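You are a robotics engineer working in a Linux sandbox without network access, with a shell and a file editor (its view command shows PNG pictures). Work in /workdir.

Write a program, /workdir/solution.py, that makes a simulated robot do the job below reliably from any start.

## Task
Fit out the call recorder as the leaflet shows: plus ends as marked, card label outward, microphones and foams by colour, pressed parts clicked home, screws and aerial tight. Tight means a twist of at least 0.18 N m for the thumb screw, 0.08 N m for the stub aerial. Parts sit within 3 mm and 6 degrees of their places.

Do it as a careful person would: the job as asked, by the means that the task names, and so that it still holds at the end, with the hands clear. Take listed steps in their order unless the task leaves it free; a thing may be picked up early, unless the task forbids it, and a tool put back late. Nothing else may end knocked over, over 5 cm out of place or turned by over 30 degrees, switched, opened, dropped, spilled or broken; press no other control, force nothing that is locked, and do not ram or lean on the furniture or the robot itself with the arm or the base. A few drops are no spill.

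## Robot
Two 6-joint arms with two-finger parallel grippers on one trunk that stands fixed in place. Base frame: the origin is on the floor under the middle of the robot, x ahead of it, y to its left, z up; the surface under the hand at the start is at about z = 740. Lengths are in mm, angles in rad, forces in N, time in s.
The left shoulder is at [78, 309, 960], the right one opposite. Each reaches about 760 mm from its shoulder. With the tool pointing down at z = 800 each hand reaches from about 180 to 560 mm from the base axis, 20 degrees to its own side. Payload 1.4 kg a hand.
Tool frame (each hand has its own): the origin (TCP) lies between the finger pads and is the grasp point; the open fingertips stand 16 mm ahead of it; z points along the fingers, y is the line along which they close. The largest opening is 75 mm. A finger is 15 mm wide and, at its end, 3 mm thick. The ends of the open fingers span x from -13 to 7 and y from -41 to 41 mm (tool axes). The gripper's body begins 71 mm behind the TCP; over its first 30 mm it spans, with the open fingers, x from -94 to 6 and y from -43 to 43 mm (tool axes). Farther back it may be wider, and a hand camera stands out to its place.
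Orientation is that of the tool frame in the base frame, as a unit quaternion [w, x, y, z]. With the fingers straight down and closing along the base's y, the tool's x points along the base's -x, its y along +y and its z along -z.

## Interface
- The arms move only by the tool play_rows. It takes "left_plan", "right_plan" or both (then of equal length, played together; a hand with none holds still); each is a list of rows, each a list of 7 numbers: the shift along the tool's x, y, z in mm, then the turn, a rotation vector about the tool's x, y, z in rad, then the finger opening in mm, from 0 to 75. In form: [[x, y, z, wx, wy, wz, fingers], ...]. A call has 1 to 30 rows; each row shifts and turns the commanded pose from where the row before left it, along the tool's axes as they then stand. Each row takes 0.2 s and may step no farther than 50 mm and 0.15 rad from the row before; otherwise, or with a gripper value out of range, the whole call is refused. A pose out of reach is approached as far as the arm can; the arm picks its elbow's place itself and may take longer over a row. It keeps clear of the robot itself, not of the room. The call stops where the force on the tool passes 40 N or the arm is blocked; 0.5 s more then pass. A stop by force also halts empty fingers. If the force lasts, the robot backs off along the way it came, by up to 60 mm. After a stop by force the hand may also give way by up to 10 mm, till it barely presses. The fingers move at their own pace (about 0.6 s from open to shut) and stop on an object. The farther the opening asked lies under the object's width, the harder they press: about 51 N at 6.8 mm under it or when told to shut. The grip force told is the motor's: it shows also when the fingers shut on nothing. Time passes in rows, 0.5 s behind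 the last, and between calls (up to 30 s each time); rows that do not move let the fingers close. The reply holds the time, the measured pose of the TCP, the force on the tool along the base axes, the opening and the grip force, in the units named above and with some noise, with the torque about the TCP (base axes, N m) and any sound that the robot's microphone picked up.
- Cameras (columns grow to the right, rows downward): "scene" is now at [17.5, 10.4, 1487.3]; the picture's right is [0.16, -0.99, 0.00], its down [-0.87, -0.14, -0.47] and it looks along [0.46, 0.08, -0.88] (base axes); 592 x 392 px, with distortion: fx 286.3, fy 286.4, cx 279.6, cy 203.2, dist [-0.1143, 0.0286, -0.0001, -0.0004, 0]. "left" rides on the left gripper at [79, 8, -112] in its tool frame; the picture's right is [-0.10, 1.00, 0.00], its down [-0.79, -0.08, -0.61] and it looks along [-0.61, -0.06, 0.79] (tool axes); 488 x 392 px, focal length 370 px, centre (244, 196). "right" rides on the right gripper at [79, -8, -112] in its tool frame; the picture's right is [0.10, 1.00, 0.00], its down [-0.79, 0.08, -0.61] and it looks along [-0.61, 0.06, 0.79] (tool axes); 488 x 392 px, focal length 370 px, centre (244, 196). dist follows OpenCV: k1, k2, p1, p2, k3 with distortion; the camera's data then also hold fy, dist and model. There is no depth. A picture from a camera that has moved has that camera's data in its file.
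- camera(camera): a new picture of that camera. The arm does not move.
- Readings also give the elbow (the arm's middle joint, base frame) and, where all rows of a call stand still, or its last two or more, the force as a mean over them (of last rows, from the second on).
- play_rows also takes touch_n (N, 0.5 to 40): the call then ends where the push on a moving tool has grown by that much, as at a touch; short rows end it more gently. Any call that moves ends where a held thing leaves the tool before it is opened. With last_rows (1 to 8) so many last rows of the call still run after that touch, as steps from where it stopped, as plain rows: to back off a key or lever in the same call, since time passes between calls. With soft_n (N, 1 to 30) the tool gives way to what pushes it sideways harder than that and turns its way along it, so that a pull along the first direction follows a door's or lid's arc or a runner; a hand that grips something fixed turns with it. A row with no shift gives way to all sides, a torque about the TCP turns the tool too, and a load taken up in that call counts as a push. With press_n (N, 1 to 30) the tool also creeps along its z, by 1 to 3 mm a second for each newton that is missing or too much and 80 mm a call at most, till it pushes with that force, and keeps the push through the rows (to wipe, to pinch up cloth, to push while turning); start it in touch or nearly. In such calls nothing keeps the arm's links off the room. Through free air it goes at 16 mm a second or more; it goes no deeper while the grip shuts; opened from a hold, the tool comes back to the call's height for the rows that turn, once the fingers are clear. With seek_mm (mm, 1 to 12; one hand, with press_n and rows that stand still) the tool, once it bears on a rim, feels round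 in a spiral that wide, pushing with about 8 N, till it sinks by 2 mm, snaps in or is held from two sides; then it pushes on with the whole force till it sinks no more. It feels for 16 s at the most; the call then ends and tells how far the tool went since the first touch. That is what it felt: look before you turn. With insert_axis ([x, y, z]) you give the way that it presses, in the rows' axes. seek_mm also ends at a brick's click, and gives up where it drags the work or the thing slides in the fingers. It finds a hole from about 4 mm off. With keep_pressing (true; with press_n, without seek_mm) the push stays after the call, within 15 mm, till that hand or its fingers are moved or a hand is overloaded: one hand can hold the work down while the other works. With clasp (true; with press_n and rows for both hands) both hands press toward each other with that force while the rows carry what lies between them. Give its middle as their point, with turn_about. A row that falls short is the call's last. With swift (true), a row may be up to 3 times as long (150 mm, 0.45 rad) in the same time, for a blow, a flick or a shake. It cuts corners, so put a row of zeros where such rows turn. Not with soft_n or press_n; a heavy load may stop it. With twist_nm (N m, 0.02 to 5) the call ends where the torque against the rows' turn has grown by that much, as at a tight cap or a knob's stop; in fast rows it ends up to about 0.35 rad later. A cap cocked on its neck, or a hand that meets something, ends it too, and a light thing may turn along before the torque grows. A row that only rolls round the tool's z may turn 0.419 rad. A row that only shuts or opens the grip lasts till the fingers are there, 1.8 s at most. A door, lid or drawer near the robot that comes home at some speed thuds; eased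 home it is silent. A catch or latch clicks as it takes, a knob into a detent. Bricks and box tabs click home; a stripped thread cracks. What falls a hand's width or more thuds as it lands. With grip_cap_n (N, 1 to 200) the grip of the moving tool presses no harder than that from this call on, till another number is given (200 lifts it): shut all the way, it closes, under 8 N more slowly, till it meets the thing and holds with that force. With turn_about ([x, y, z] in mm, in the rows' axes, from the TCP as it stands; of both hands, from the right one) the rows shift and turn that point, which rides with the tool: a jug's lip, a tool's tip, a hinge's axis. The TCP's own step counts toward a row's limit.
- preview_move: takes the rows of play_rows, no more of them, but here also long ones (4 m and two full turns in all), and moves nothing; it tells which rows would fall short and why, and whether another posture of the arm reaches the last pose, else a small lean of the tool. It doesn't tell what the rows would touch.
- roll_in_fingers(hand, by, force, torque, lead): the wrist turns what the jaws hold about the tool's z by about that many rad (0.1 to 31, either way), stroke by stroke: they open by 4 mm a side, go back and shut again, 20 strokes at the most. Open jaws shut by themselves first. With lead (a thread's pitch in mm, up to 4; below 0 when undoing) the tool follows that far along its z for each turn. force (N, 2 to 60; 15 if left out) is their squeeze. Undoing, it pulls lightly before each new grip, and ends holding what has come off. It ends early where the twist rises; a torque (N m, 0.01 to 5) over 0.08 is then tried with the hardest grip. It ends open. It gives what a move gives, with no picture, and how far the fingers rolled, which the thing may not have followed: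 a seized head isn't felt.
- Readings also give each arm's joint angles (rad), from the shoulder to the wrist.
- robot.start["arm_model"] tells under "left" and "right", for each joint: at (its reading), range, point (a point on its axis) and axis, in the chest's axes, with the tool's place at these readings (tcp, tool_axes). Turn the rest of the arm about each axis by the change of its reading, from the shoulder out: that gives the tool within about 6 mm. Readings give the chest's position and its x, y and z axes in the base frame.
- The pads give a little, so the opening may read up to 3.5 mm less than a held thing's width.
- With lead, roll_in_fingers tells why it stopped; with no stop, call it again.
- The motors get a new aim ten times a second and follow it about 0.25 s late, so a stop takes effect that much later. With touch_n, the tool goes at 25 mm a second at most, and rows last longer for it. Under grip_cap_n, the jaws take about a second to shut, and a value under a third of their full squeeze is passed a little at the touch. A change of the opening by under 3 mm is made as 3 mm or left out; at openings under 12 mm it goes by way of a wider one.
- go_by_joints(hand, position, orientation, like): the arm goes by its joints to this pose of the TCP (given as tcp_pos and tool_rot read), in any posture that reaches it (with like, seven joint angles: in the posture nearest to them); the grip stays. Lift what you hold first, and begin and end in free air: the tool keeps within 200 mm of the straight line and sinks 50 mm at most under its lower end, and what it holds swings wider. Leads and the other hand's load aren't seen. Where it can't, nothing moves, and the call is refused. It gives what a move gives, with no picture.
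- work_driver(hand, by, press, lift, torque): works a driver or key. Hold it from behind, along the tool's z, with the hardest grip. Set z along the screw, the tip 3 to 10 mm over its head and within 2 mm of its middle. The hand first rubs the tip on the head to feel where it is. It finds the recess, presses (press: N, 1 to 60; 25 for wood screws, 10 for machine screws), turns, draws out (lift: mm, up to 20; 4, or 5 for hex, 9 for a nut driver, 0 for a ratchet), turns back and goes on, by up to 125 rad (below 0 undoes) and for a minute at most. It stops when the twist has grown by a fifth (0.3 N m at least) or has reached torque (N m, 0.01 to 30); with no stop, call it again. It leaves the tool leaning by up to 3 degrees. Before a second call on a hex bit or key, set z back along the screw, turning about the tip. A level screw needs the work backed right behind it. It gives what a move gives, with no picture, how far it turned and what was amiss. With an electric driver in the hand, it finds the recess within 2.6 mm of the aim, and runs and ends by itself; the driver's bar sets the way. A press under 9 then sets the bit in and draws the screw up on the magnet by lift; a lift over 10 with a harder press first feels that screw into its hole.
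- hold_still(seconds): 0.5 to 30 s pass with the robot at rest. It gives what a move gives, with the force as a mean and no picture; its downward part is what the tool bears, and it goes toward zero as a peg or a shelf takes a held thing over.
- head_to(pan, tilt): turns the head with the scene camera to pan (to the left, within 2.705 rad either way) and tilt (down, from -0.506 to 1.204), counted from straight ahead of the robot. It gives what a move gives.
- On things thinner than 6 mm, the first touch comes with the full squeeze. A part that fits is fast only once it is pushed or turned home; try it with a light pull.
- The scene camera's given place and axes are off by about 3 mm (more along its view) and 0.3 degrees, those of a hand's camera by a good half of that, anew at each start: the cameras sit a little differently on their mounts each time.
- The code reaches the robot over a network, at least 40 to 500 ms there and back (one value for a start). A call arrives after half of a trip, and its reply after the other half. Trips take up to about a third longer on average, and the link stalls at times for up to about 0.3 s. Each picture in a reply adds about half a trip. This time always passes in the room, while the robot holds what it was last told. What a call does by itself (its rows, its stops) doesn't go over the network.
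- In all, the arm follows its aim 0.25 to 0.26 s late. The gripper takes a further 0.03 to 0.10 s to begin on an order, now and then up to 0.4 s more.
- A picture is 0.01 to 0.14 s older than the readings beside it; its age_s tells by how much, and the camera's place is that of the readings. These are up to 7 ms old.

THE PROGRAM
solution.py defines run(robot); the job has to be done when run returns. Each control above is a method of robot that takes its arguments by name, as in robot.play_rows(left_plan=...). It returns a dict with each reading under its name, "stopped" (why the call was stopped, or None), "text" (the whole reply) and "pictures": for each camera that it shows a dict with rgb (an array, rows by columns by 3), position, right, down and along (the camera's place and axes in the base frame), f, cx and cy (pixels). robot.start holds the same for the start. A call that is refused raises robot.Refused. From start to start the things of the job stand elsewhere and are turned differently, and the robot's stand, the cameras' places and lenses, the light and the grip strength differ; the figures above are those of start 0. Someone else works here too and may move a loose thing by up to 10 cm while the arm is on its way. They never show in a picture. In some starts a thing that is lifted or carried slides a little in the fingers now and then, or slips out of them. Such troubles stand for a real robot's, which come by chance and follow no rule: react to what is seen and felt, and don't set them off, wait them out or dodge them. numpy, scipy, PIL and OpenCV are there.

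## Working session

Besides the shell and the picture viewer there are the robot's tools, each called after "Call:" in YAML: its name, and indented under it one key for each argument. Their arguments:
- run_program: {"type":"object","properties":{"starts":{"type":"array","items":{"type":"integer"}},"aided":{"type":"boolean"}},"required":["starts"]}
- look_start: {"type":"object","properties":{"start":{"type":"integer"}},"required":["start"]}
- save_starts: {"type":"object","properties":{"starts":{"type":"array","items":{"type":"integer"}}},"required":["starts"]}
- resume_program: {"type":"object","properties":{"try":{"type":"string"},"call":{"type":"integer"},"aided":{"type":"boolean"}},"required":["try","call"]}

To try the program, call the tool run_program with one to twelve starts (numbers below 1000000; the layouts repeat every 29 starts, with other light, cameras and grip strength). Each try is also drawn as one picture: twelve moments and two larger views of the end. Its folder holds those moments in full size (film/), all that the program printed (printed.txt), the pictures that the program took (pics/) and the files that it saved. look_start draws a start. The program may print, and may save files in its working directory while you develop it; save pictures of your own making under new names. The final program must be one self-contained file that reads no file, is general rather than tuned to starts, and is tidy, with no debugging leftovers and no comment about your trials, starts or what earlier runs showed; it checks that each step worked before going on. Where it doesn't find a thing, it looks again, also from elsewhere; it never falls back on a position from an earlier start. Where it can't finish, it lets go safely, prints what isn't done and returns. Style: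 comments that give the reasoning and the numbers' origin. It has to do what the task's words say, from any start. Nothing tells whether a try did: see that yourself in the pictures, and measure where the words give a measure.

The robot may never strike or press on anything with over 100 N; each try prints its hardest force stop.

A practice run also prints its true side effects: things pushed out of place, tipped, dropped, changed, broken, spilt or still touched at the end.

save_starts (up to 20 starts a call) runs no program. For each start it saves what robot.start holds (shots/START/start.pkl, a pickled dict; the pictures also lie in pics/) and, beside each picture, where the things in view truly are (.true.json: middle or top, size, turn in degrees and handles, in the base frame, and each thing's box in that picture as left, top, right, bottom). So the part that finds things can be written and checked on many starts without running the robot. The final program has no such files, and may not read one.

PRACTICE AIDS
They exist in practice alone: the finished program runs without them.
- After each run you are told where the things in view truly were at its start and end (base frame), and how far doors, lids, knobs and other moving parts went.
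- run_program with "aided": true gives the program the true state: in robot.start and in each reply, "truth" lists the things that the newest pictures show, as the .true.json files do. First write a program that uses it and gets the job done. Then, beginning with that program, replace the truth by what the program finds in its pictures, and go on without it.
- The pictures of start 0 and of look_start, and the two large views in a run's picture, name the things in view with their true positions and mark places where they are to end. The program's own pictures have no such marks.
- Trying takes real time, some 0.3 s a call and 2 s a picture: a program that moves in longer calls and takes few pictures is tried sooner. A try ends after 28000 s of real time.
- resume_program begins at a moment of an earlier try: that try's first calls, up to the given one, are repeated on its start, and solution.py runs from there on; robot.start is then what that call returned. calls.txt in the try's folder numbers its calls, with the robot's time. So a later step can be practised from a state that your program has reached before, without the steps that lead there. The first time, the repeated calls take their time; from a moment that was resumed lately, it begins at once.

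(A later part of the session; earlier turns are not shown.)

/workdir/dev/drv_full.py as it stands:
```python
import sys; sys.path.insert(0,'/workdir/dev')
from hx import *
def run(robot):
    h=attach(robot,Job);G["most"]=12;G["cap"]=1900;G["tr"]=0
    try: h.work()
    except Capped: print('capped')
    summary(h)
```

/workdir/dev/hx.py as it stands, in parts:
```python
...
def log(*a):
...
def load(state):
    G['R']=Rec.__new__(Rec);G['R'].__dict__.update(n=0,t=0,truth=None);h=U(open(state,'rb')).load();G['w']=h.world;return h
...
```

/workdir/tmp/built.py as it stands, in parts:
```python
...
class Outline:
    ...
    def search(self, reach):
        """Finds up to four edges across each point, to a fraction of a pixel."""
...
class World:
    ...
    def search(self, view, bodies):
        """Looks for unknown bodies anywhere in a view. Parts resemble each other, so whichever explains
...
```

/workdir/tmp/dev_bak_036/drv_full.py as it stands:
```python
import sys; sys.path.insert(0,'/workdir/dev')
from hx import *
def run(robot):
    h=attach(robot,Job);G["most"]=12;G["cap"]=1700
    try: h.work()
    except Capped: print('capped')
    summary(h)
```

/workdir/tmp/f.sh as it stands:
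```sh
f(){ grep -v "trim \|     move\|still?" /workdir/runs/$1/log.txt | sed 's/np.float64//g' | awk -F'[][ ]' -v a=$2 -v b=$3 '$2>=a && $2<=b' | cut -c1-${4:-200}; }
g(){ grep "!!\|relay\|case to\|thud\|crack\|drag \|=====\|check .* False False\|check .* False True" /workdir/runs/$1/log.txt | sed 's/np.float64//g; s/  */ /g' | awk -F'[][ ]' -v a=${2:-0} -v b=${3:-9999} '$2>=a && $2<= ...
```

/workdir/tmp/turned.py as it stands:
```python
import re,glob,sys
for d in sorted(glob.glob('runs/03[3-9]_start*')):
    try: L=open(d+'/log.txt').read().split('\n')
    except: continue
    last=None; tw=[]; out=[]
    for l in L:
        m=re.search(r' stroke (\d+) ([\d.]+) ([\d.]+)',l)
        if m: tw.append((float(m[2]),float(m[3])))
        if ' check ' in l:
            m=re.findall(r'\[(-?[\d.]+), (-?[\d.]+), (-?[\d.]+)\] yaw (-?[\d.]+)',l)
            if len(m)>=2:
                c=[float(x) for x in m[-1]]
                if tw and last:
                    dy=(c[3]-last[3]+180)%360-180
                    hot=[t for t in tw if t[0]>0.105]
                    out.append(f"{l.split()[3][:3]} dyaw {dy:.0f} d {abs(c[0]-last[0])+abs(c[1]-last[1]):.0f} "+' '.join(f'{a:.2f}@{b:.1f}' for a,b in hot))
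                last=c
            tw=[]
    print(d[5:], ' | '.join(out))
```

```bash
cd /workdir; . tmp/f.sh; f 041_start1011 0 440 150 | grep -v "look \|advance\|bear\|pinch" | head -70; grep -c trim runs/041_start1011/log.txt; head -c 300 solution.py
```

```text
[10 1712] at grip 21 [ 0.05  0.47 -1.05 -0.   -0.   -0.  ]
[10 1712] strokes of 3.9 right 27.8 [363.0, -179.0, 818.0] yaw 21.0 tilt 0
[12 1715] shut 20.4 16.2
[14 1723]  stroke 0 0.05 3.5 [-0.18 -1.63  1.49 -0.   -0.   -0.03] [3.0, -1.6, 2.4] 20.4 
[20 1735] shut 20.4 16.2
[22 1742]  stroke 1 0.03 7.1 [-0.08 -0.6   1.02 -0.    0.01 -0.02] [1.9, -1.4, 3.2] 20.4 
[28 1755] shut 20.4 15.9
[30 1762]  stroke 2 0.04 10.6 [-0.59 -0.73  1.92 -0.    0.   -0.03] [2.9, -1.9, 2.0] 20.4 
[37 1775] shut 20.4 15.9
[39 1783]  stroke 3 0.03 14.2 [-0.77 -0.56  2.01 -0.    0.01 -0.03] [1.6, -0.6, 0.4] 20.4 
[45 1794] shut 20.2 15.9
[47 1802]  stroke 4 0.2 17.7 [ 0.11 -0.68  1.3  -0.    0.   -0.04] [1.9, -0.6, 1.7] 20.6 
[53 1814] shut 20.4 16.5
[54 1816]  stroke 5 0.23 18.7 [ 0.47  1.07  2.81 -0.01 -0.   -0.05] [-1.6, -1.7, 1.3] 20.4 
[60 1823] check aerial True True 0 True [ 0.53 -0.38  0.  ] [363.0, -179.0, 815.0] yaw 18.0 tilt 0 [303.0, -179.0, 764.0] yaw -90.0 tilt 0
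[60 1823] ===== yellow microphone yellow microphone right 8.2 [-0.07 -0.46 -0.89] [548.0, -421.0, 750.0] yaw -11.0 tilt 94
[72 1844] at grip 21 [ 0.37  0.78  0.34 -0.01 -0.    0.  ]
[73 1845] shut 14.4 56.0
[74 1847] lifted [ 3.62 -5.6   7.05  0.02 -0.   -0.02]
[76 1848] in hand [2.07 0.98 3.17 0.02 0.07 0.01] yellow microphone:[3.5 7.1 3.1]
[83 1861] in hand [2.21 1.42 2.71 0.03 0.06 0.01] case:[1.4 1.1 0.1] yellow microphone:[ 0.7 -1.   6.4]
[94 1875] slanted [-0.93 -0.47  8.26]
[96 1878] hop [1.19 0.06] -> [-1.03 -0.35  8.29] [-0.7, -1.4, 0.6] [1.15 1.21]
[101 1884] slanted [-1.6  -0.6   8.06]
[103 1887] hop [-0.88 -0.04] -> [-1.57  0.04  8.31] [0.1, -2.4, 0.5] [1.15 1.21]
[115 1901] slanted [-2.3   1.2   7.98]
[117 1904] hop [-0.91 -0.05] -> [-2.46  1.4   8.21] [-2.2, -2.8, 1.3] [1.15 1.21]
[130 1920] slanted [-2.51  0.46  7.74]
[132 1923] hop [ 0.3  -1.41] -> [-2.54  0.4   8.12] [-0.6, -0.2, 1.6] [1.15 1.21]
[144 1937] slanted [-1.58  1.11  7.88]
[146 1940] hop [-1.2  0.4] -> [-1.88  1.26  7.5 ] [-4.0, -2.0, 3.4] [1.15 1.21]
[147 1942] glided [1.04 2.54 6.32] [-4.4, -3.3, 7.1]
[149 1945] !! Trying again: the yellow microphone did not go down into its place
[159 1956] in hand [ 4.88  1.26  1.89  0.03 -0.    0.01] case:[1.5 1.1 0.1] yellow microphone:[ 0.5 -2.5  5.1]
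[167 1966] slanted [-1.39  1.21 15.43]
[169 1969] hop [-0.18 -0.31] -> [-1.17  0.17 16.28] [-1.0, 1.5, 0.6] [1.18 1.32]
[174 1975] hop [0.78 0.41] -> [0.05 0.08 5.99] [0.1, -0.3, 1.6] [1.18 1.32]
[175 1977] glided [0.7  0.67 2.42] [-2.3, -3.6, 5.6]
[181 1983] check yellow microphone False False 0 True [0.88 2.81 0.02] [363.0, -264.0, 802.0] yaw -60.0 tilt 0 [303.0, -179.0, 764.0] yaw -90.0 tilt 0
[195 2007] at grip 14 [-0.38 -0.77  0.02  0.    0.    0.  ]
[196 2008] shut 19.5 55.9
[199 2013]    >> heard: snap
[206 2021] check yellow microphone True True 1 True [0.48 1.53 0.01] [363.0, -264.0, 801.0] yaw -60.0 tilt 0 [303.0, -179.0, 764.0] yaw -90.0 tilt 0
[206 2021] relay red microphone right 12.7 [297.    57.   752.25] [ 0.71  0.71 -0.07]
[220 2043] at grip 14 [ 0.37  0.68  0.47 -0.    0.   -0.01]
[221 2044] shut 19.5 55.9
[222 2047] lifted [12.13  2.53  8.68 -0.01  0.03  0.01]
[224 2048] in hand [-1.16  0.   -0.06  0.   -0.    0.  ] red microphone:[ 3.2 -0.1  2.5]
[229 2059] down [-0.24 -0.48 -0.46  0.    0.    0.  ] [0.0, 0.2, 2.0]
[235 2065] ===== red microphone red microphone left 5.2 [-0.36 -0.35 -0.87] [321.0, 78.0, 750.0] yaw -20.0 tilt 94
[250 2092] at grip 14 [-0.14  1.41 -0.22  0.    0.01 -0.01]
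[251 2093] shut 14.5 55.8
[252 2096] lifted [-2.07  0.16 -2.07  0.01 -0.01 -0.  ]
[256 2098] in hand [-0.35  0.07 -0.56  0.    0.   -0.  ] red microphone:[1.1 1.5 2.5]
[263 2109] in hand [-0.92  0.1  -0.58 -0.    0.01 -0.  ] case:[1.3 1.2 0.2] red microphone:[1.4 1.3 0.7]
[271 2120] hop [0.38 0.08] -> [-0.54 -0.69  4.79] [-0.2, 0.3, 1.3] [1.66 1.28]
[272 2121] glided [0.72 0.3  0.41] [-1.4, 1.3, 4.9]
[278 2128] check red microphone False False 0 True [0.37 1.7  0.01] [363.0, -94.0, 802.0] yaw 160.0 tilt 0 [303.0, -179.0, 764.0] yaw -90.0 tilt 0
[292 2157] at grip 14 [-1.11 -0.69  0.14  0.01  0.    0.  ]
[293 2158] shut 19.5 55.6
[295 2161]    >> heard: snap
[302 2170] check red microphone True True 1 True [0.62 0.77 0.01] [363.0, -94.0, 801.0] yaw 158.0 tilt 0 [303.0, -179.0, 764.0] yaw -90.0 tilt 0
[302 2170] ===== red foam red foam right 2.3 [ 0.  0. -1.] [435.0, -367.0, 790.0] yaw -98.0 tilt 0
[311 2186] at grip 14 [ 0.73  0.02  0.45 -0.    0.    0.  ]
[317 2193] shut 30.4 0.6
[318 2196] lifted [ 1.67 -3.59  3.44  0.01  0.01  0.  ]
[320 2197] in hand [ 1.73  0.01  0.61  0.   -0.01  0.  ] red foam:[1.7 0.9 0. ]
[328 2212] in hand [ 1.71  0.03  0.54  0.   -0.01  0.  ] case:[1.3 1.2 0.2] red foam:[2.7 0.3 0.6]
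[334 2219] hop [0.09 0.46] -> [ 0.16  0.06 13.71] [-0.2, 0.1, 0.7] [1.15 1.16]
[343 2229] check red foam False False 0 True [0.88 1.25 0.  ] [363.0, -94.0, 830.0] yaw 146.0 tilt 0 [303.0, -179.0, 764.0] yaw -90.0 tilt 0
121
import sys; sys.path.insert(0,'/workdir/dev')
from hx import *
STATE='/workdir/runs/039_start1011/state/0931.pkl'
def run(robot):
    h=attach(robot,Job,STATE);G["most"]=8;G["cap"]=900
    for arm in h.world.arms: arm.robot=G['R']
    try:
        for place in h.places:
            if place.part is 
```

```bash
cd /workdir; python - <<'E'
import glob,re,collections
lifts=collections.Counter(); slips=collections.Counter()
for f in sorted(glob.glob('runs/0[234]*_start*/log.txt')):
    cur=None
    for l in open(f):
        m=re.search(r'(=====|relay) (\w+)( \w+)?',l)
        if m:
            cur=m[2] if m[2] not in('red','yellow','thumb') else m[3].strip(); lifts[cur]+=1
        if 'case to' in l: cur='case'; lifts[cur]+=1
        if '>>' in l and 'left the tool' in l and cur:
            slips[cur]+=1
            if cur in('card','case'): print(f,l[:120])
print(lifts,slips)
E
cp dev/drv_full.py solution.py
```

```text
runs/021_start34/log.txt [589 832]    >> stopped in row 6 (left hand): the held thing left the tool; the commanded pose is now the measured one

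runs/029_start71/log.txt [75 184]    >> stopped in row 11 (right hand): the held thing left the tool; the commanded pose is now the measured one

runs/029_start79/log.txt [45 107]    >> stopped in row 4 (left hand): the held thing left the tool; the commanded pose is now the measured one

runs/039_start120/log.txt [39 100]    >> stopped in row 11 (right hand): the held thing left the tool; the commanded pose is now the measured one

Counter({'cell': 287, 'microphone': 191, 'foam': 184, 'screw': 136, 'case': 114, 'lid': 113, 'card': 55, 'drier': 53, 'aerial': 42}) Counter({'foam': 78, 'screw': 21, 'cell': 18, 'lid': 5, 'microphone': 4, 'case': 3, 'card': 1, 'drier': 1})
```

```bash
cd /workdir; . tmp/f.sh; f 021_start34 560 640 150 | head -40; grep -n -i "card" dev/p2_models.py | head -20
```

```text
[562 798] look left [('case', 0.79, (0.36)), ('card', 0.79, (0.69))] ov/0562.jpg
[566 802] look left [('case', 0.76, (0.36)), ('card', 0.75, (0.68))] ov/0566.jpg
[566 802] in hand [ 0.14 -0.62  0.95  0.    0.   -0.06] case:[-8.8  3.   2.3] card:[-9.6  2.6  1.1]
[576 815] hop [-0.99  1.63] -> [-2.26  3.47  9.84] [-1.4, 3.5, 2.6] [1.02 1.41]
[584 824] hop [-0.06 -0.3 ] -> [-0.85  1.21  8.81] [-1.5, 3.3, 2.6] [1.02 1.41]
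[585 826] glided [-0.54  0.48  9.89] [1.6, -2.3, 3.4]
[586 828] bear 6.0 [-0.75  0.9  -1.87] [0.8, 0.2, 7.8] None None
[587 829] !! Trying again: the card stuck 10 mm over its place
[589 832]    >> stopped in row 6 (left hand): the held thing left the tool; the commanded pose is now the measured one
[589 832] !! Trying again: stopped in row 6 (left hand): the held thing left the tool; the commanded pose is now the measured one
[590 833] lost card
[592 836] advance card
[595 841] inspect left [ 297.24 -135.63  790.  ] doubt: ['leaflet'] ov/0595.jpg
[600 857] look right [('card', 0.53, (0.88))] ov/0600.jpg
[603 860] look right [('card', 0.62, (0.86))] ov/0603.jpg
[608 867] at grip 14 [ 0.77  0.5   0.9   0.    0.   -0.  ]
[609 868] shut 1.2 49.7
[610 870] bear 5.33 [-0.32 -0.15 -0.68] [0.6, 0.4, 7.9] None None
[611 872] bear 10.67 [-0.54  0.06 -1.36] [1.4, 1.6, 14.5] None None
[612 873] bear 16.0 [-0.84 -0.17 -1.67] [1.2, 0.8, 19.8] None None
[613 875] bear 21.33 [-1.92 -0.69 -2.53] [0.5, 0.7, 25.2] None None
[614 876] bear 26.67 [-3.31 -1.83 -4.1 ] [1.4, 2.0, 30.6] None None
[615 878] bear 32.0 [-4.46 -2.61 -6.53] [0.5, 0.6, 34.5] None None
[622 886] look right [('case', 0.73, (0.64)), ('card', 0.59, (0.83))] ov/0622.jpg
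[622 886] check card False 1 True [ 2.13 -0.41  0.04] [308.0, -144.0, 764.0] yaw -91.0 tilt 53 [354.0, -76.0, 764.0] yaw -90.0 tilt 0
[622 886] advance card
[625 889] look right [('card', 0.65, (0.83))] ov/0625.jpg
[628 892] look right [('card', 0.63, (0.86))] ov/0628.jpg
[632 898] at grip 14 [ 0.94 -0.26  0.59  0.01  0.01  0.  ]
[633 899] shut 1.2 49.9
[634 901] bear 5.33 [-0.46  0.19 -0.57] [0.2, 0.1, 10.4] None None
[635 902] bear 10.67 [-0.82  0.05 -1.1 ] [0.0, 2.0, 15.0] None None
[636 904] bear 16.0 [-0.98  0.16 -1.55] [1.0, 1.7, 20.7] None None
[637 906] bear 21.33 [-3.09 -1.53 -3.02] [0.7, 1.4, 25.9] None None
[638 907] bear 26.67 [-4.26 -2.23 -5.14] [0.7, 2.0, 30.9] None None
[639 909] bear 32.0 [-4.7  -2.6  -6.32] [0.9, 2.0, 36.3] None None
19:HOLDER = shift(-78, -35, 8.6)       # where the card stands on the board
123:def make_card():
164:CASE, LID, LEAFLET, CARD = make_case(), make_lid(), make_leaflet(), make_card()
166:# The board has sixteen pegs and, at x = -78, the card's holder.
```

Call:
run_program:
  starts: [1013,1014,1015,1016,1017,1018,1019,1020,1021,1022,1023,1024]
  aided: true

```text
start 1013: the program ran to its end; ended at 2498 s after 1280 calls; force stops 0; side effects: none; picture: runs/042_start1013/film.png
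truly, at the start (base frame, mm): recorder case middle [608.0, 15.0, 764.0], turned 174.0 degrees; drier canister middle [390.0, 63.0, 755.0], turned 39.0 degrees; recorder lid middle [698.0, 281.0, 760.0], turned -174.0 degrees; recorder cell middle [277.0, 167.0, 753.0], turned -10.0 degrees; recorder cell middle [296.0, 329.0, 753.0], turned -163.0 degrees; recorder cell middle [358.0, 199.0, 753.0], turned -71.0 degrees; recorder cell middle [534.0, 402.0, 753.0], turned 34.0 degrees; memory card middle [430.0, 343.0, 765.0], turned -90.0 degrees; thumb screw middle [332.0, -327.0, 770.0], turned -91.0 degrees; thumb screw middle [459.0, -372.0, 749.0], turned 71.0 degrees; stub aerial middle [393.0, -373.0, 804.0], turned -91.0 degrees; red microphone middle [450.0, -244.0, 750.0], turned -61.0 degrees; yellow microphone middle [573.0, -276.0, 750.0], turned -98.0 degrees; red foam windshield middle [331.0, -207.0, 790.0], turned -91.0 degrees; yellow foam windshield middle [330.0, -267.0, 790.0], turned -91.0 degrees; drilled block middle [363.0, -298.0, 759.0], turned -91.0 degrees
truly, at the end (base frame, mm): recorder case middle [353.0, -44.0, 764.0], turned 180.0 degrees; recorder lid middle [353.0, -23.0, 782.0], turned 180.0 degrees; thumb screw middle [455.0, -24.0, 785.0], turned -61.0 degrees; thumb screw middle [251.0, -23.0, 785.0], turned 32.0 degrees; stub aerial middle [353.0, -104.0, 815.0], turned 33.0 degrees; red microphone middle [438.0, -105.0, 801.0], turned -82.0 degrees; red foam windshield middle [438.0, -105.0, 829.0], turned -20.0 degrees; yellow foam windshield middle [268.0, -104.0, 829.0], turned -18.0 degrees; drilled block middle [362.0, -299.0, 759.0], turned -91.0 degrees
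t 2498 calls 1280 undone []

start 1014: the program ran to its end; ended at 2378 s after 1334 calls; force stops 0; side effects: none; picture: runs/042_start1014/film.png
truly, at the start (base frame, mm): recorder case middle [446.0, 119.0, 764.0], turned 9.0 degrees; drier canister middle [647.0, 420.0, 755.0], turned 85.0 degrees; recorder lid middle [802.0, 387.0, 760.0], turned 104.0 degrees; recorder cell middle [436.0, 353.0, 761.0], turned -8.0 degrees; recorder cell middle [350.0, 388.0, 753.0], turned 151.0 degrees; recorder cell middle [666.0, 333.0, 753.0], turned -139.0 degrees; recorder cell middle [638.0, 155.0, 753.0], turned -144.0 degrees; memory card middle [471.0, 420.0, 765.0], turned -89.0 degrees; thumb screw middle [279.0, -174.0, 753.0], turned -10.0 degrees; thumb screw middle [512.0, -377.0, 749.0], turned -93.0 degrees; red microphone middle [588.0, -100.0, 750.0], turned -27.0 degrees; yellow microphone middle [540.0, -145.0, 790.0], turned -90.0 degrees; red foam windshield middle [477.0, -85.0, 790.0], turned -90.0 degrees; yellow foam windshield middle [477.0, -145.0, 790.0], turned -90.0 degrees; drilled block middle [510.0, -175.0, 759.0], turned -90.0 degrees; cell board middle [508.0, 343.0, 750.0], turned -89.0 degrees
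truly, at the end (base frame, mm): recorder case middle [308.0, 5.0, 764.0], turned -91.0 degrees; recorder lid middle [287.0, 6.0, 782.0], turned -90.0 degrees; thumb screw middle [286.0, -97.0, 785.0], turned 21.0 degrees; thumb screw middle [288.0, 107.0, 785.0], turned 172.0 degrees; stub aerial middle [368.0, 5.0, 815.0], turned -44.0 degrees; red microphone middle [369.0, 90.0, 801.0], turned -163.0 degrees; yellow microphone middle [367.0, -80.0, 801.0], turned -44.0 degrees; red foam windshield middle [369.0, 90.0, 829.0], turned -150.0 degrees; yellow foam windshield middle [367.0, -80.0, 829.0], turned -58.0 degrees
t 2378 calls 1334 undone []

start 1015: the program ran to its end; ended at 2497 s after 1443 calls; force stops 0; side effects: none; picture: runs/042_start1015/film.png
truly, at the start (base frame, mm): recorder case middle [685.0, -21.0, 764.0], turned 86.0 degrees; drier canister middle [427.0, 339.0, 749.0], turned 90.0 degrees; recorder lid middle [714.0, 382.0, 760.0], turned -74.0 degrees; recorder cell middle [358.0, 112.0, 753.0], turned 44.0 degrees; recorder cell middle [480.0, 444.0, 753.0], turned 117.0 degrees; recorder cell middle [281.0, 269.0, 753.0], turned 139.0 degrees; recorder cell middle [448.0, -53.0, 753.0], turned 129.0 degrees; memory card middle [480.0, 343.0, 765.0], turned -90.0 degrees; thumb screw middle [332.0, -227.0, 753.0], turned 68.0 degrees; thumb screw middle [266.0, -215.0, 749.0], turned 66.0 degrees; red microphone middle [622.0, -176.0, 750.0], turned 161.0 degrees; yellow microphone middle [537.0, -229.0, 790.0], turned -93.0 degrees; red foam windshield middle [477.0, -166.0, 790.0], turned -93.0 degrees; yellow foam windshield middle [474.0, -226.0, 790.0], turned -93.0 degrees; drilled block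 middle [506.0, -258.0, 759.0], turned -93.0 degrees; cell board middle [515.0, 265.0, 750.0], turned -90.0 degrees
truly, at the end (base frame, mm): recorder case middle [352.0, 94.0, 764.0], turned 119.0 degrees; recorder lid middle [371.0, 104.0, 782.0], turned 119.0 degrees; thumb screw middle [420.0, 15.0, 785.0], turned -83.0 degrees; thumb screw middle [321.0, 193.0, 785.0], turned 64.0 degrees; stub aerial middle [300.0, 65.0, 815.0], turned 162.0 degrees; red microphone middle [341.0, -10.0, 801.0], turned -66.0 degrees; yellow microphone middle [258.0, 139.0, 801.0], turned -46.0 degrees; red foam windshield middle [341.0, -10.0, 829.0], turned 99.0 degrees; yellow foam windshield middle [258.0, 139.0, 829.0], turned -95.0 degrees
t 2497 calls 1443 undone []

start 1016: the program ran to its end; ended at 2091 s after 1056 calls; force stops 0; side effects: none; picture: runs/042_start1016/film.png
truly, at the start (base frame, mm): recorder case middle [422.0, 4.0, 764.0], turned -72.0 degrees; drier canister middle [492.0, 211.0, 764.0], turned 74.0 degrees; recorder lid middle [683.0, 143.0, 760.0], turned 98.0 degrees; recorder cell middle [349.0, 271.0, 753.0], turned 112.0 degrees; recorder cell middle [401.0, 369.0, 753.0], turned 142.0 degrees; recorder cell middle [472.0, 404.0, 758.0], turned 110.0 degrees; recorder cell middle [613.0, -18.0, 753.0], turned 174.0 degrees; memory card middle [484.0, 351.0, 765.0], turned -88.0 degrees; thumb screw middle [435.0, -328.0, 770.0], turned -65.0 degrees; thumb screw middle [460.0, -383.0, 770.0], turned -65.0 degrees; stub aerial middle [510.0, -343.0, 804.0], turned -65.0 degrees; red microphone middle [636.0, -117.0, 750.0], turned -36.0 degrees; yellow microphone middle [598.0, -176.0, 750.0], turned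 13.0 degrees; red foam windshield middle [382.0, -220.0, 790.0], turned -65.0 degrees; yellow foam windshield middle [407.0, -275.0, 790.0], turned -65.0 degrees; drilled block middle [450.0, -288.0, 759.0], turned -65.0 degrees
truly, at the end (base frame, mm): recorder case middle [333.0, -14.0, 764.0], turned 105.0 degrees; recorder lid middle [353.0, -8.0, 782.0], turned 105.0 degrees; thumb screw middle [380.0, -107.0, 785.0], turned -85.0 degrees; thumb screw middle [326.0, 90.0, 785.0], turned 100.0 degrees; stub aerial middle [275.0, -29.0, 815.0], turned 26.0 degrees; red microphone middle [297.0, -111.0, 801.0], turned -92.0 degrees; yellow microphone middle [253.0, 53.0, 801.0], turned 83.0 degrees; red foam windshield middle [297.0, -111.0, 829.0], turned -49.0 degrees; yellow foam windshield middle [253.0, 53.0, 829.0], turned 157.0 degrees
t 2091 calls 1056 undone []

start 1017: the program ran to its end; ended at 2741 s after 1258 calls; force stops 0; side effects: none; picture: runs/042_start1017/film.png
truly, at the start (base frame, mm): recorder case middle [505.0, -159.0, 764.0], turned -88.0 degrees; drier canister middle [674.0, -80.0, 755.0], turned -109.0 degrees; recorder lid middle [664.0, 256.0, 760.0], turned -81.0 degrees; recorder cell middle [334.0, 3.0, 753.0], turned -178.0 degrees; recorder cell middle [660.0, -218.0, 753.0], turned -98.0 degrees; recorder cell middle [470.0, 42.0, 762.0], turned 47.0 degrees; recorder cell middle [312.0, 116.0, 753.0], turned -92.0 degrees; memory card middle [442.0, 196.0, 765.0], turned -94.0 degrees; thumb screw middle [277.0, -415.0, 753.0], turned 95.0 degrees; thumb screw middle [352.0, -592.0, 752.0], turned -150.0 degrees; stub aerial middle [532.0, -522.0, 804.0], turned -111.0 degrees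; red microphone middle [626.0, -393.0, 750.0], turned -166.0 degrees; yellow microphone middle [568.0, -423.0, 790.0], turned -111.0 degrees; red foam windshield middle [531.0, -344.0, 790.0], turned -111.0 degrees; yellow foam windshield middle [509.0, -400.0, 790.0], turned -111.0 degrees; cell board middle [472.0, 116.0, 750.0], turned -94.0 degrees
truly, at the end (base frame, mm): recorder case middle [348.0, -121.0, 764.0], turned -180.0 degrees; recorder lid middle [348.0, -100.0, 782.0], turned -180.0 degrees; thumb screw middle [450.0, -99.0, 785.0], turned -10.0 degrees; thumb screw middle [246.0, -101.0, 785.0], turned 169.0 degrees; stub aerial middle [349.0, -181.0, 815.0], turned 90.0 degrees; red microphone middle [434.0, -180.0, 801.0], turned -132.0 degrees; red foam windshield middle [434.0, -180.0, 829.0], turned -80.0 degrees; yellow foam windshield middle [264.0, -181.0, 829.0], turned -147.0 degrees
t 2741 calls 1258 undone []

start 1018: the program ran to its end; ended at 2551 s after 1240 calls; force stops 1, the hardest at 40 N; side effects: none; picture: runs/042_start1018/film.png
truly, at the start (base frame, mm): recorder case middle [616.0, -14.0, 764.0], turned -2.0 degrees; drier canister middle [335.0, 231.0, 755.0], turned -17.0 degrees; recorder lid middle [687.0, 356.0, 760.0], turned -86.0 degrees; recorder cell middle [669.0, 116.0, 753.0], turned 109.0 degrees; recorder cell middle [346.0, 338.0, 753.0], turned 67.0 degrees; recorder cell middle [381.0, 149.0, 753.0], turned -126.0 degrees; recorder cell middle [371.0, 20.0, 753.0], turned -25.0 degrees; memory card middle [485.0, 299.0, 765.0], turned -88.0 degrees; thumb screw middle [397.0, -175.0, 752.0], turned -153.0 degrees; thumb screw middle [379.0, -263.0, 752.0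], turned -145.0 degrees; red microphone middle [623.0, -151.0, 750.0], turned 44.0 degrees; yellow microphone middle [539.0, -218.0, 790.0], turned -85.0 degrees; red foam windshield middle [471.0, -164.0, 790.0], turned -85.0 degrees; yellow foam windshield middle [476.0, -223.0, 790.0], turned -85.0 degrees; drilled block middle [511.0, -251.0, 759.0], turned -85.0 degrees; cell board middle [523.0, 222.0, 750.0], turned -88.0 degrees
truly, at the end (base frame, mm): recorder case middle [333.0, -30.0, 764.0], turned 1.0 degrees; recorder lid middle [333.0, -51.0, 782.0], turned 0.0 degrees; thumb screw middle [435.0, -50.0, 785.0], turned -141.0 degrees; thumb screw middle [231.0, -52.0, 785.0], turned 57.0 degrees; stub aerial middle [332.0, 30.0, 815.0], turned -71.0 degrees; yellow microphone middle [417.0, 31.0, 801.0], turned -51.0 degrees; red foam windshield middle [247.0, 29.0, 829.0], turned -36.0 degrees; yellow foam windshield middle [417.0, 31.0, 829.0], turned -68.0 degrees
t 2551 calls 1240 undone []

start 1019: the program ran to its end; ended at 2413 s after 1248 calls; force stops 0; side effects: none; picture: runs/042_start1019/film.png
truly, at the start (base frame, mm): recorder case middle [555.0, -3.0, 764.0], turned 92.0 degrees; drier canister middle [681.0, 112.0, 755.0], turned 39.0 degrees; recorder lid middle [718.0, 262.0, 760.0], turned 90.0 degrees; recorder cell middle [398.0, 158.0, 753.0], turned 168.0 degrees; recorder cell middle [372.0, 288.0, 753.0], turned 59.0 degrees; recorder cell middle [339.0, 225.0, 753.0], turned 148.0 degrees; recorder cell middle [503.0, 444.0, 753.0], turned 83.0 degrees; memory card middle [480.0, 343.0, 765.0], turned -90.0 degrees; thumb screw middle [366.0, -320.0, 749.0], turned -131.0 degrees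; thumb screw middle [428.0, -433.0, 752.0], turned -111.0 degrees; stub aerial middle [542.0, -350.0, 804.0], turned -90.0 degrees; red microphone middle [652.0, -228.0, 750.0], turned -66.0 degrees; yellow microphone middle [589.0, -273.0, 750.0], turned 21.0 degrees; red foam windshield middle [477.0, -185.0, 790.0], turned -90.0 degrees; yellow foam windshield middle [477.0, -245.0, 790.0], turned -90.0 degrees; cell board middle [515.0, 265.0, 750.0], turned -90.0 degrees
truly, at the end (base frame, mm): recorder case middle [309.0, -16.0, 764.0], turned 93.0 degrees; recorder lid middle [330.0, -15.0, 782.0], turned 93.0 degrees; thumb screw middle [325.0, 87.0, 785.0], turned 49.0 degrees; thumb screw middle [336.0, -117.0, 785.0], turned 12.0 degrees; stub aerial middle [249.0, -20.0, 815.0], turned -152.0 degrees; yellow microphone middle [245.0, 65.0, 801.0], turned 101.0 degrees; red foam windshield middle [254.0, -104.0, 829.0], turned 14.0 degrees; yellow foam windshield middle [245.0, 65.0, 829.0], turned 119.0 degrees
t 2413 calls 1248 undone []

start 1020: the program ran to its end; ended at 2333 s after 1171 calls; force stops 0; side effects: none; picture: runs/042_start1020/film.png
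truly, at the start (base frame, mm): recorder case middle [694.0, 59.0, 764.0], turned 28.0 degrees; drier canister middle [475.0, 329.0, 755.0], turned -108.0 degrees; recorder lid middle [777.0, 362.0, 760.0], turned -179.0 degrees; recorder cell middle [341.0, 329.0, 753.0], turned -57.0 degrees; recorder cell middle [395.0, 102.0, 753.0], turned -84.0 degrees; recorder cell middle [525.0, 326.0, 762.0], turned -47.0 degrees; recorder cell middle [435.0, 13.0, 753.0], turned -20.0 degrees; memory card middle [544.0, 394.0, 765.0], turned -93.0 degrees; thumb screw middle [477.0, -243.0, 770.0], turned -104.0 degrees; thumb screw middle [473.0, -362.0, 752.0], turned -111.0 degrees; red microphone middle [719.0, -120.0, 750.0], turned -79.0 degrees; yellow microphone middle [669.0, -234.0, 750.0], turned -134.0 degrees; red foam windshield middle [503.0, -126.0, 790.0], turned -104.0 degrees; yellow foam windshield middle [489.0, -184.0, 790.0], turned -104.0 degrees; drilled block middle [514.0, -221.0, 759.0], turned -104.0 degrees; cell board middle [576.0, 314.0, 750.0], turned -93.0 degrees
truly, at the end (base frame, mm): recorder case middle [370.0, 48.0, 764.0], turned 106.0 degrees; recorder lid middle [390.0, 54.0, 782.0], turned 106.0 degrees; thumb screw middle [418.0, -45.0, 785.0], turned -148.0 degrees; thumb screw middle [362.0, 152.0, 785.0], turned -95.0 degrees; stub aerial middle [312.0, 31.0, 815.0], turned -16.0 degrees; red microphone middle [335.0, -50.0, 801.0], turned -131.0 degrees; yellow microphone middle [289.0, 113.0, 801.0], turned -99.0 degrees; red foam windshield middle [335.0, -50.0, 829.0], turned -146.0 degrees; yellow foam windshield middle [289.0, 113.0, 829.0], turned 96.0 degrees
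t 2333 calls 1171 undone []

start 1021: the program ran to its end; ended at 2497 s after 1303 calls; force stops 0; side effects: none; picture: runs/042_start1021/film.png
truly, at the start (base frame, mm): recorder case middle [491.0, 205.0, 764.0], turned 160.0 degrees; recorder lid middle [765.0, 522.0, 760.0], turned 161.0 degrees; recorder cell middle [443.0, 478.0, 758.0], turned 164.0 degrees; recorder cell middle [382.0, 377.0, 753.0], turned -125.0 degrees; recorder cell middle [691.0, 359.0, 753.0], turned 77.0 degrees; recorder cell middle [327.0, 500.0, 753.0], turned -83.0 degrees; memory card middle [491.0, 545.0, 765.0], turned -92.0 degrees; thumb screw middle [305.0, -98.0, 752.0], turned -125.0 degrees; thumb screw middle [509.0, -269.0, 752.0], turned -108.0 degrees; stub aerial middle [542.0, -150.0, 804.0], turned -90.0 degrees; red microphone middle [576.0, 61.0, 750.0], turned 73.0 degrees; yellow microphone middle [611.0, -103.0, 750.0], turned -73.0 degrees; red foam windshield middle [477.0, 15.0, 790.0], turned -90.0 degrees; yellow foam windshield middle [477.0, -45.0, 790.0], turned -90.0 degrees; cell board middle [524.0, 466.0, 750.0], turned -92.0 degrees; drilled block middle [510.0, -75.0, 759.0], turned -90.0 degrees
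truly, at the end (base frame, mm): recorder case middle [315.0, 80.0, 764.0], turned 90.0 degrees; recorder lid middle [336.0, 80.0, 782.0], turned 90.0 degrees; thumb screw middle [336.0, -22.0, 785.0], turned -1.0 degrees; thumb screw middle [335.0, 182.0, 785.0], turned -153.0 degrees; stub aerial middle [255.0, 79.0, 815.0], turned 32.0 degrees; yellow microphone middle [254.0, 164.0, 801.0], turned -132.0 degrees; red foam windshield middle [255.0, -6.0, 829.0], turned -58.0 degrees; yellow foam windshield middle [254.0, 164.0, 829.0], turned -60.0 degrees
t 2497 calls 1303 undone []

start 1022: the program ran to its end; ended at 2560 s after 1434 calls; force stops 0; side effects: none; picture: runs/042_start1022/film.png
truly, at the start (base frame, mm): recorder case middle [384.0, 74.0, 764.0], turned 7.0 degrees; drier canister middle [627.0, 126.0, 755.0], turned -93.0 degrees; recorder lid middle [741.0, 408.0, 760.0], turned -120.0 degrees; recorder cell middle [573.0, 225.0, 753.0], turned 134.0 degrees; recorder cell middle [366.0, 236.0, 753.0], turned -25.0 degrees; recorder cell middle [629.0, 51.0, 753.0], turned 154.0 degrees; recorder cell middle [310.0, 338.0, 753.0], turned -174.0 degrees; memory card middle [494.0, 482.0, 765.0], turned -94.0 degrees; thumb screw middle [315.0, -160.0, 749.0], turned 16.0 degrees; thumb screw middle [455.0, -348.0, 752.0], turned -146.0 degrees; stub aerial middle [564.0, -245.0, 804.0], turned -91.0 degrees; red microphone middle [631.0, -47.0, 750.0], turned -84.0 degrees; yellow microphone middle [622.0, -174.0, 750.0], turned -12.0 degrees; red foam windshield middle [501.0, -79.0, 790.0], turned -91.0 degrees; yellow foam windshield middle [500.0, -139.0, 790.0], turned -91.0 degrees; drilled block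 middle [533.0, -170.0, 759.0], turned -91.0 degrees
truly, at the end (base frame, mm): recorder case middle [306.0, 6.0, 764.0], turned -92.0 degrees; recorder lid middle [285.0, 6.0, 782.0], turned -92.0 degrees; thumb screw middle [288.0, 108.0, 785.0], turned -170.0 degrees; thumb screw middle [282.0, -96.0, 785.0], turned 27.0 degrees; stub aerial middle [366.0, 4.0, 815.0], turned -9.0 degrees; red microphone middle [368.0, 89.0, 801.0], turned 99.0 degrees; yellow microphone middle [363.0, -81.0, 801.0], turned -180.0 degrees; red foam windshield middle [368.0, 89.0, 829.0], turned -47.0 degrees; yellow foam windshield middle [363.0, -81.0, 829.0], turned -80.0 degrees
t 2560 calls 1434 undone []

start 1023: the program ran to its end; ended at 2189 s after 1256 calls; force stops 0; side effects: none; picture: runs/042_start1023/film.png
truly, at the start (base frame, mm): recorder case middle [380.0, 74.0, 764.0], turned -3.0 degrees; drier canister middle [370.0, 436.0, 755.0], turned -171.0 degrees; recorder lid middle [701.0, 463.0, 760.0], turned -96.0 degrees; recorder cell middle [528.0, 309.0, 762.0], turned -91.0 degrees; recorder cell middle [395.0, 222.0, 753.0], turned 146.0 degrees; recorder cell middle [609.0, 134.0, 753.0], turned -78.0 degrees; recorder cell middle [317.0, 307.0, 753.0], turned -72.0 degrees; memory card middle [486.0, 428.0, 765.0], turned -89.0 degrees; thumb screw middle [405.0, -246.0, 753.0], turned -52.0 degrees; thumb screw middle [548.0, -351.0, 752.0], turned -103.0 degrees; stub aerial middle [542.0, -250.0, 804.0], turned -90.0 degrees; red microphone middle [585.0, -43.0, 750.0], turned -141.0 degrees; yellow microphone middle [618.0, -165.0, 750.0], turned -91.0 degrees; red foam windshield middle [477.0, -85.0,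 790.0], turned -90.0 degrees; yellow foam windshield middle [477.0, -145.0, 790.0], turned -90.0 degrees; cell board middle [522.0, 351.0, 750.0], turned -89.0 degrees
truly, at the end (base frame, mm): recorder case middle [302.0, -49.0, 764.0], turned -90.0 degrees; recorder lid middle [281.0, -49.0, 782.0], turned -90.0 degrees; thumb screw middle [281.0, 53.0, 785.0], turned 167.0 degrees; thumb screw middle [281.0, -151.0, 785.0], turned 28.0 degrees; stub aerial middle [362.0, -49.0, 815.0], turned 147.0 degrees; red microphone middle [362.0, 36.0, 801.0], turned -85.0 degrees; red foam windshield middle [362.0, 36.0, 829.0], turned 144.0 degrees; yellow foam windshield middle [362.0, -134.0, 829.0], turned 124.0 degrees
t 2189 calls 1256 undone []

start 1024: the program ran to its end; ended at 2224 s after 1267 calls; force stops 0; side effects: none; picture: runs/042_start1024/film.png
truly, at the start (base frame, mm): recorder case middle [372.0, 74.0, 764.0], turned -6.0 degrees; drier canister middle [408.0, 331.0, 764.0], turned 166.0 degrees; recorder lid middle [652.0, 346.0, 760.0], turned -106.0 degrees; recorder cell middle [580.0, 124.0, 753.0], turned -95.0 degrees; recorder cell middle [419.0, 251.0, 762.0], turned -138.0 degrees; recorder cell middle [728.0, 70.0, 753.0], turned 55.0 degrees; recorder cell middle [577.0, 555.0, 753.0], turned 59.0 degrees; memory card middle [444.0, 401.0, 765.0], turned -112.0 degrees; thumb screw middle [281.0, -156.0, 753.0], turned -146.0 degrees; thumb screw middle [371.0, -271.0, 753.0], turned -120.0 degrees; stub aerial middle [554.0, -265.0, 804.0], turned -87.0 degrees; red microphone middle [618.0, -99.0, 750.0], turned 19.0 degrees; yellow microphone middle [547.0, -160.0, 790.0], turned -87.0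 degrees; red foam windshield middle [481.0, -103.0, 790.0], turned -87.0 degrees; yellow foam windshield middle [484.0, -163.0, 790.0], turned -87.0 degrees; cell board middle [446.0, 315.0, 750.0], turned -112.0 degrees
truly, at the end (base frame, mm): recorder case middle [313.0, 27.0, 764.0], turned 91.0 degrees; recorder lid middle [334.0, 28.0, 782.0], turned 91.0 degrees; thumb screw middle [333.0, 129.0, 785.0], turned -179.0 degrees; thumb screw middle [335.0, -75.0, 785.0], turned 36.0 degrees; stub aerial middle [253.0, 26.0, 815.0], turned -33.0 degrees; red microphone middle [254.0, -59.0, 801.0], turned -51.0 degrees; yellow microphone middle [252.0, 111.0, 801.0], turned -26.0 degrees; red foam windshield middle [254.0, -59.0, 829.0], turned 145.0 degrees; yellow foam windshield middle [252.0, 111.0, 829.0], turned 108.0 degrees
t 2224 calls 1267 undone []
```

```bash
cd /workdir; for r in runs/042_start*; do echo "== $(basename $r) snaps $(grep -c 'heard.*snap' $r/log.txt) unfelt: $(grep ' check ' $r/log.txt | grep -E 'True False' | grep -v 'drier\|lid' | grep -E 'check [a-z0-9 ]+ True False' | cut -c1-60 | tr '\n' ';') thud $(grep -c thud $r/log.txt) shunt $(grep -c 'drag block' $r/log.txt)"; grep '!!' $r/log.txt | sed 's/!! Trying again://; s/; the commanded.*//' | cut -c1-110; done; python tmp/turned.py >/dev/null; sed -i "s/03\[3-9\]/042/" tmp/turned.py; python tmp/turned.py | cut -c1-230
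```

```text
== 042_start1013 snaps 9 unfelt:  thud 0 shunt 0
[364 682]  stopped in row 7 (left hand): the held thing left the tool
[385 732]  the lid is not where it was
[812 1657]  stopped in row 16 (left hand): the held thing left the tool
[1280 2498] !! The recorder is fitted out.
== 042_start1014 snaps 9 unfelt:  thud 0 shunt 0
[621 1112]  stopped in row 30 (left hand): the held thing left the tool
[646 1156]  stopped in row 19 (left hand): the held thing left the tool
[703 1263]  stopped in row 20 (left hand): the held thing left the tool
[1334 2378] !! The recorder is fitted out.
== 042_start1015 snaps 9 unfelt:  thud 0 shunt 0
[802 1369]  a row fell short
[812 1384]  a row fell short
[883 1490]  the screw 1 did not go down into its place
[1011 1757]  stopped in row 26 (left hand): the held thing left the tool
[1443 2497] !! The recorder is fitted out.
== 042_start1016 snaps 9 unfelt:  thud 0 shunt 0
[1056 2091] !! The recorder is fitted out.
== 042_start1017 snaps 9 unfelt:  thud 0 shunt 1
[301 650]  the card has missed its slot
[968 2184]  the red microphone is out of reach
[1075 2401]  the red microphone is not where it was
[1091 2431]  the red microphone is not where it was
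[1258 2741] !! The recorder is fitted out.
== 042_start1018 snaps 9 unfelt:  thud 0 shunt 0
[976 2086]  the fingers did not get round the red microphone
[994 2115]  the fingers did not get round the red microphone
[1010 2143]  the fingers did not get round the red microphone
[1240 2551] !! The recorder is fitted out.
== 042_start1019 snaps 9 unfelt:  thud 0 shunt 0
[160 337]  the cell 4 is not where it was
[921 1857]  the yellow microphone can't be put there
[925 1863]  the yellow microphone lies badly in the hand
[1248 2413] !! The recorder is fitted out.
== 042_start1020 snaps 9 unfelt:  thud 0 shunt 0
[707 1457]  stopped in row 26 (left hand): the held thing left the tool
[1171 2333] !! The recorder is fitted out.
== 042_start1021 snaps 9 unfelt:  thud 0 shunt 0
[440 784]  there is no room for the hand
[611 1146]  stopped in row 30 (left hand): the held thing left the tool
[817 1598]  stopped in row 30 (left hand): the held thing left the tool
[1303 2497] !! The recorder is fitted out.
== 042_start1022 snaps 9 unfelt:  thud 0 shunt 0
[755 1394]  stopped in row 1 (right hand): the held thing left the tool
[1052 1951]  the fingers shut to 25.0 mm on the red microphone
[1252 2272]  the yellow foam did not find its way in
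[1313 2362]  the yellow foam did not find its way in
[1319 2375]  there is no way for the arm
[1434 2560] !! The recorder is fitted out.
== 042_start1023 snaps 9 unfelt:  thud 0 shunt 0
[608 1024]  stopped in row 22 (left hand): the held thing left the tool
[1256 2189] !! The recorder is fitted out.
== 042_start1024 snaps 9 unfelt:  thud 0 shunt 0
[575 1026]  stopped in row 30 (left hand): the held thing left the tool
[769 1413]  stopped in row 17 (left hand): the held thing left the tool
[1267 2224] !! The recorder is fitted out.
042_start1013 scr dyaw 0 d 1 0.58@34.1 0.37@35.1 | scr dyaw 0 d 0 0.11@34.4 0.31@38.3 0.39@39.3 | aer dyaw 0 d 0 0.22@17.7 0.31@18.7
042_start1014 scr dyaw 0 d 0 0.50@40.4 0.22@41.4 0.38@42.4 | scr dyaw -1 d 0 0.52@35.1 0.47@36.1 | aer dyaw 0 d 0 0.18@19.9 0.14@20.9 0.18@21.9
042_start1015 scr dyaw 1 d 0 0.15@33.1 0.49@34.0 0.34@34.8 | scr dyaw -1 d 0 0.30@37.9 0.41@38.9 | aer dyaw 0 d 0 0.15@17.8 0.19@21.3 0.11@22.3 0.16@23.3 0.14@24.3 0.19@25.3
042_start1016 scr dyaw -1 d 1 0.39@33.1 0.41@34.1 | scr dyaw 0 d 2 0.33@35.3 0.38@36.3 | aer dyaw 0 d 0 0.13@18.1 0.16@21.2 0.14@24.2 0.19@27.2 0.23@28.1
042_start1017 scr dyaw 0 d 0 0.32@33.3 0.19@34.3 0.31@35.2 | scr dyaw 0 d 0 0.37@31.8 0.33@32.6 | aer dyaw 0 d 0 0.14@17.6 0.18@21.1 0.21@22.1
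042_start1018 scr dyaw 0 d 0 0.28@33.9 0.47@34.7 | scr dyaw 0 d 0 0.26@33.4 0.42@36.7 0.42@37.7 | aer dyaw 0 d 0 0.15@18.0 0.13@21.6 0.24@25.2 0.19@26.2
042_start1019 scr dyaw 1 d 0 0.42@35.4 0.31@36.4 | scr dyaw 0 d 1 0.11@3.6 0.52@35.6 0.25@36.5 0.26@37.5 0.20@38.5 0.81@39.4 | aer dyaw 0 d 0 0.21@17.9 0.12@18.9 0.16@19.9 0.20@20.9
042_start1020 scr dyaw 0 d 1 0.31@36.0 0.44@37.0 | scr dyaw 0 d 0 0.37@38.3 0.58@39.2 | aer dyaw 0 d 0 0.24@17.8 0.20@18.8
042_start1021 scr dyaw 0 d 1 0.18@39.3 0.35@42.9 0.41@43.9 | scr dyaw -1 d 0 0.22@38.7 0.45@42.2 0.41@43.1 | aer dyaw 0 d 0 0.15@17.5 0.18@19.9 0.21@20.9
042_start1022 scr dyaw 0 d 2 0.38@35.0 0.52@36.0 | scr dyaw 0 d 0 0.30@38.9 0.48@39.8 | aer dyaw -1 d 0 0.19@19.9 0.11@20.9 0.14@21.9 0.15@22.8 0.15@23.8 0.24@24.8
042_start1023 scr dyaw 0 d 1 0.42@37.8 0.31@38.8 | scr dyaw 0 d 0 0.50@32.2 0.26@33.0 0.50@33.9 | aer dyaw 0 d 1 0.21@18.0 0.12@19.0 0.16@20.0 0.14@21.0 0.16@22.0 0.21@22.9
042_start1024 scr dyaw 0 d 2 0.27@39.3 0.41@40.3 | scr dyaw 1 d 0 0.25@35.3 0.26@38.8 0.54@44.0 0.30@45.0 | aer dyaw 0 d 0 0.27@17.9 0.14@18.9 0.12@19.9 0.17@20.9
```

```bash
cd /workdir; . tmp/f.sh; grep -il crack runs/04*_start*/log.txt; grep -h ">>" runs/042_start1018/log.txt | grep -v snap | cut -c1-200; f 042_start1018 955 1030 150 | grep -v "look \|advance"; echo; f 042_start1017 960 1100 170 | grep -v "look \|advance" | head -40; python - <<'E'
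import pickle,glob
for r in sorted(glob.glob('runs/042_start*')):
    first={};last={}
    for f in sorted(glob.glob(r+'/ov/*.pkl')):
        for t in pickle.load(open(f,'rb'))['truth'] or []:
            if any(w in t['name'] for w in('block','board','leaflet')):
                first.setdefault(t['name'],t);last[t['name']]=t
    print(r[-4:],{n:(round(((first[n]['centre'][0]-last[n]['centre'][0])**2+(first[n]['centre'][1]-last[n]['centre'][1])**2)**.5),last[n]['yaw']-first[n]['yaw']) for n in first})
E
```

```text
[994 2115]    >> stopped in row 3 (left hand): the force on the tool passed its limit at 40 N (the readings are from after the stop); the commanded pose is now the measured one
[960 2048] ===== red microphone red microphone left 6.2 [ 0.33 -0.36 -0.87] [322.0, 119.0, 750.0] yaw 70.0 tilt 94
[976 2086] at grip 0.0 [ 7.37 -1.66 -2.38 -0.    0.02 -0.01]
[976 2086] !! Trying again: the fingers did not get round the red microphone
[979 2091] ===== red microphone red microphone left 7.4 [ 0.51 -0.55 -0.66] [322.0, 119.0, 750.0] yaw 70.0 tilt 94
[994 2115]    >> stopped in row 3 (left hand): the force on the tool passed its limit at 40 N (the readings are from after the stop); the commanded po
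[994 2115] at grip 0.0 [ 4.73 -1.32 -2.45  0.    0.01 -0.01]
[994 2115] !! Trying again: the fingers did not get round the red microphone
[997 2120] ===== red microphone red microphone left 9.3 [ 0.32 -0.35 -0.88] [322.0, 119.0, 750.0] yaw 70.0 tilt 94
[1010 2143] at grip 0.0 [ 8.92 -2.84 -2.57  0.01  0.03  0.  ]
[1010 2143] !! Trying again: the fingers did not get round the red microphone
[1013 2148] ===== red microphone red microphone left 11.1 [ 0.51 -0.55 -0.66] [322.0, 119.0, 750.0] yaw 70.0 tilt 94
[1027 2172] at grip 14 [ 0.04  0.06  1.   -0.    0.01 -0.01]
[1028 2173] shut 19.4 53.6
[1029 2176] lifted [ 0.71  0.06 -0.36  0.    0.01  0.01]

[960 2170] bear 16.0 [-1.09 -0.36 -1.49] [1.2, 0.2, 19.1] None None
[961 2172]    >> heard: snap
[961 2172] bear 21.33 [-1.2  -0.4  -2.97] [0.0, 0.1, 25.3] None None
[968 2184] check yellow microphone True True 1 True [0.4  0.95 0.01] [264.0, -181.0, 801.0] yaw -10.0 tilt 0 [348.0, -121.0, 764.0] yaw -180.0 tilt 0
[968 2184] !! Trying again: the red microphone is out of reach
[976 2212] drag block right -1.35 [-35.47  13.63  -0.01] [ 0.37 -0.11 -0.92] [ 0.29  0.96 -0.  ] [ 65.26 -25.07   5.05] [529.0, -440.0, 759.0] yaw -111.0 tilt 0
[980 2220]  dragging [ 64.52 -24.68   4.95] [-0.7, 0.3, 1.5]
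[981 2221]  dragging [ 64.46 -24.64   4.81] [-1.5, -0.5, 1.8]
[982 2224]  dragging [ 34.43 -12.     5.87] [3.4, -2.2, 1.4]
[987 2233] dragged True [-31.27   5.55  -0.  ] [497.0, -433.0, 759.0] yaw -106.0 tilt 0
[990 2239] inspect right [ 502.73 -434.79  754.96] doubt: ['leaflet', 'red foam'] ov/0990.jpg
[993 2244] inspect right [ 494.45 -336.57  790.  ] doubt: ['leaflet'] ov/0993.jpg
[993 2244] relay red microphone right 12.4 [343.    17.   752.25] [-0.71  0.71 -0.07]
[1007 2275] at grip 21 [-0.29  0.61 -0.23 -0.01 -0.    0.  ]
[1008 2276] shut 19.6 52.0
[1009 2279] lifted [ 0.53 -5.13  6.03  0.01  0.    0.  ]
[1013 2284] in hand [ 0.46  0.05  0.19 -0.   -0.01 -0.  ] red microphone:[ 5.2 -0.5  1.3]
[1019 2302] down [-1.21  0.44  1.11  0.   -0.   -0.01] [-0.4, 0.2, 4.0]
[1029 2317] ===== red microphone red microphone right 5.9 [ 0.45 -0.45 -0.77] [316.0, 39.0, 750.0] yaw -161.0 tilt 94
[1043 2341] at grip 14 [ 0.73  0.03 -1.06 -0.01 -0.01 -0.01]
[1044 2342] shut 19.6 51.8
[1045 2346] lifted [-1.14  4.26  5.13 -0.01 -0.   -0.01]
[1047 2348] in hand [ 0.92  0.14 -0.21  0.   -0.   -0.  ] red microphone:[ 3.   1.7 -0. ]
[1054 2363] in hand [ 0.3   0.2  -0.18  0.01  0.01 -0.  ] case:[4.  1.1 0.5] red microphone:[4.6 1.6 0.9]
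[1058 2371] hop [ 0.18 -0.12] -> [-0.52 -1.23  5.71] [0.7, -0.1, 1.5] [1.18 1.43]
[1059 2373] glided [1.32 1.82 1.14] [-0.9, -0.9, 3.4]
[1069 2387] check red microphone False False 0 True [0.5  1.61 0.03] [434.0, -180.0, 802.0] yaw -132.0 tilt 0 [348.0, -121.0, 764.0] yaw -180.0 tilt 0
[1075 2401] realigned False [-0.26 -0.41 -0.81 -0.   -0.01  0.  ] ov/1075.jpg
[1075 2401] !! Trying again: the red microphone is not where it was
[1083 2415] inspect right [ 437.14 -180.4   790.  ] doubt: ['leaflet'] ov/1083.jpg
[1091 2431] realigned False [-0.11 -0.8  -0.71 -0.   -0.01  0.  ] ov/1091.jpg
[1091 2431] !! Trying again: the red microphone is not where it was
[1097 2443] inspect right [ 437.13 -180.33  790.  ] doubt: ['leaflet'] ov/1097.jpg
1013 {'drilled block': (1, 0.0), 'cell board': (0, 0.0), 'leaflet': (0, 0.0)}
1014 {'cell board': (1, 1.0), 'drilled block': (1, 0.0)}
1015 {'drilled block': (0, 0.0), 'cell board': (7, 3.0)}
1016 {'cell board': (2, 0.0), 'drilled block': (1, -1.0), 'leaflet': (0, 0.0)}
1017 {'drilled block': (33, 5.0), 'cell board': (0, 0.0), 'leaflet': (0, 0.0)}
1018 {'drilled block': (0, 0.0), 'cell board': (1, 0.0)}
1019 {'drilled block': (1, 0.0), 'cell board': (2, 0.0)}
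1020 {'cell board': (2, 1.0), 'drilled block': (1, 0.0)}
1021 {'cell board': (2, 0.0), 'drilled block': (0, 0.0)}
1022 {'cell board': (2, 1.0), 'leaflet': (0, 0.0), 'drilled block': (0, 0.0)}
1023 {'cell board': (5, -2.0), 'drilled block': (1, 0.0)}
1024 {'cell board': (0, 0.0), 'drilled block': (1, 0.0), 'leaflet': (0, 0.0)}
```

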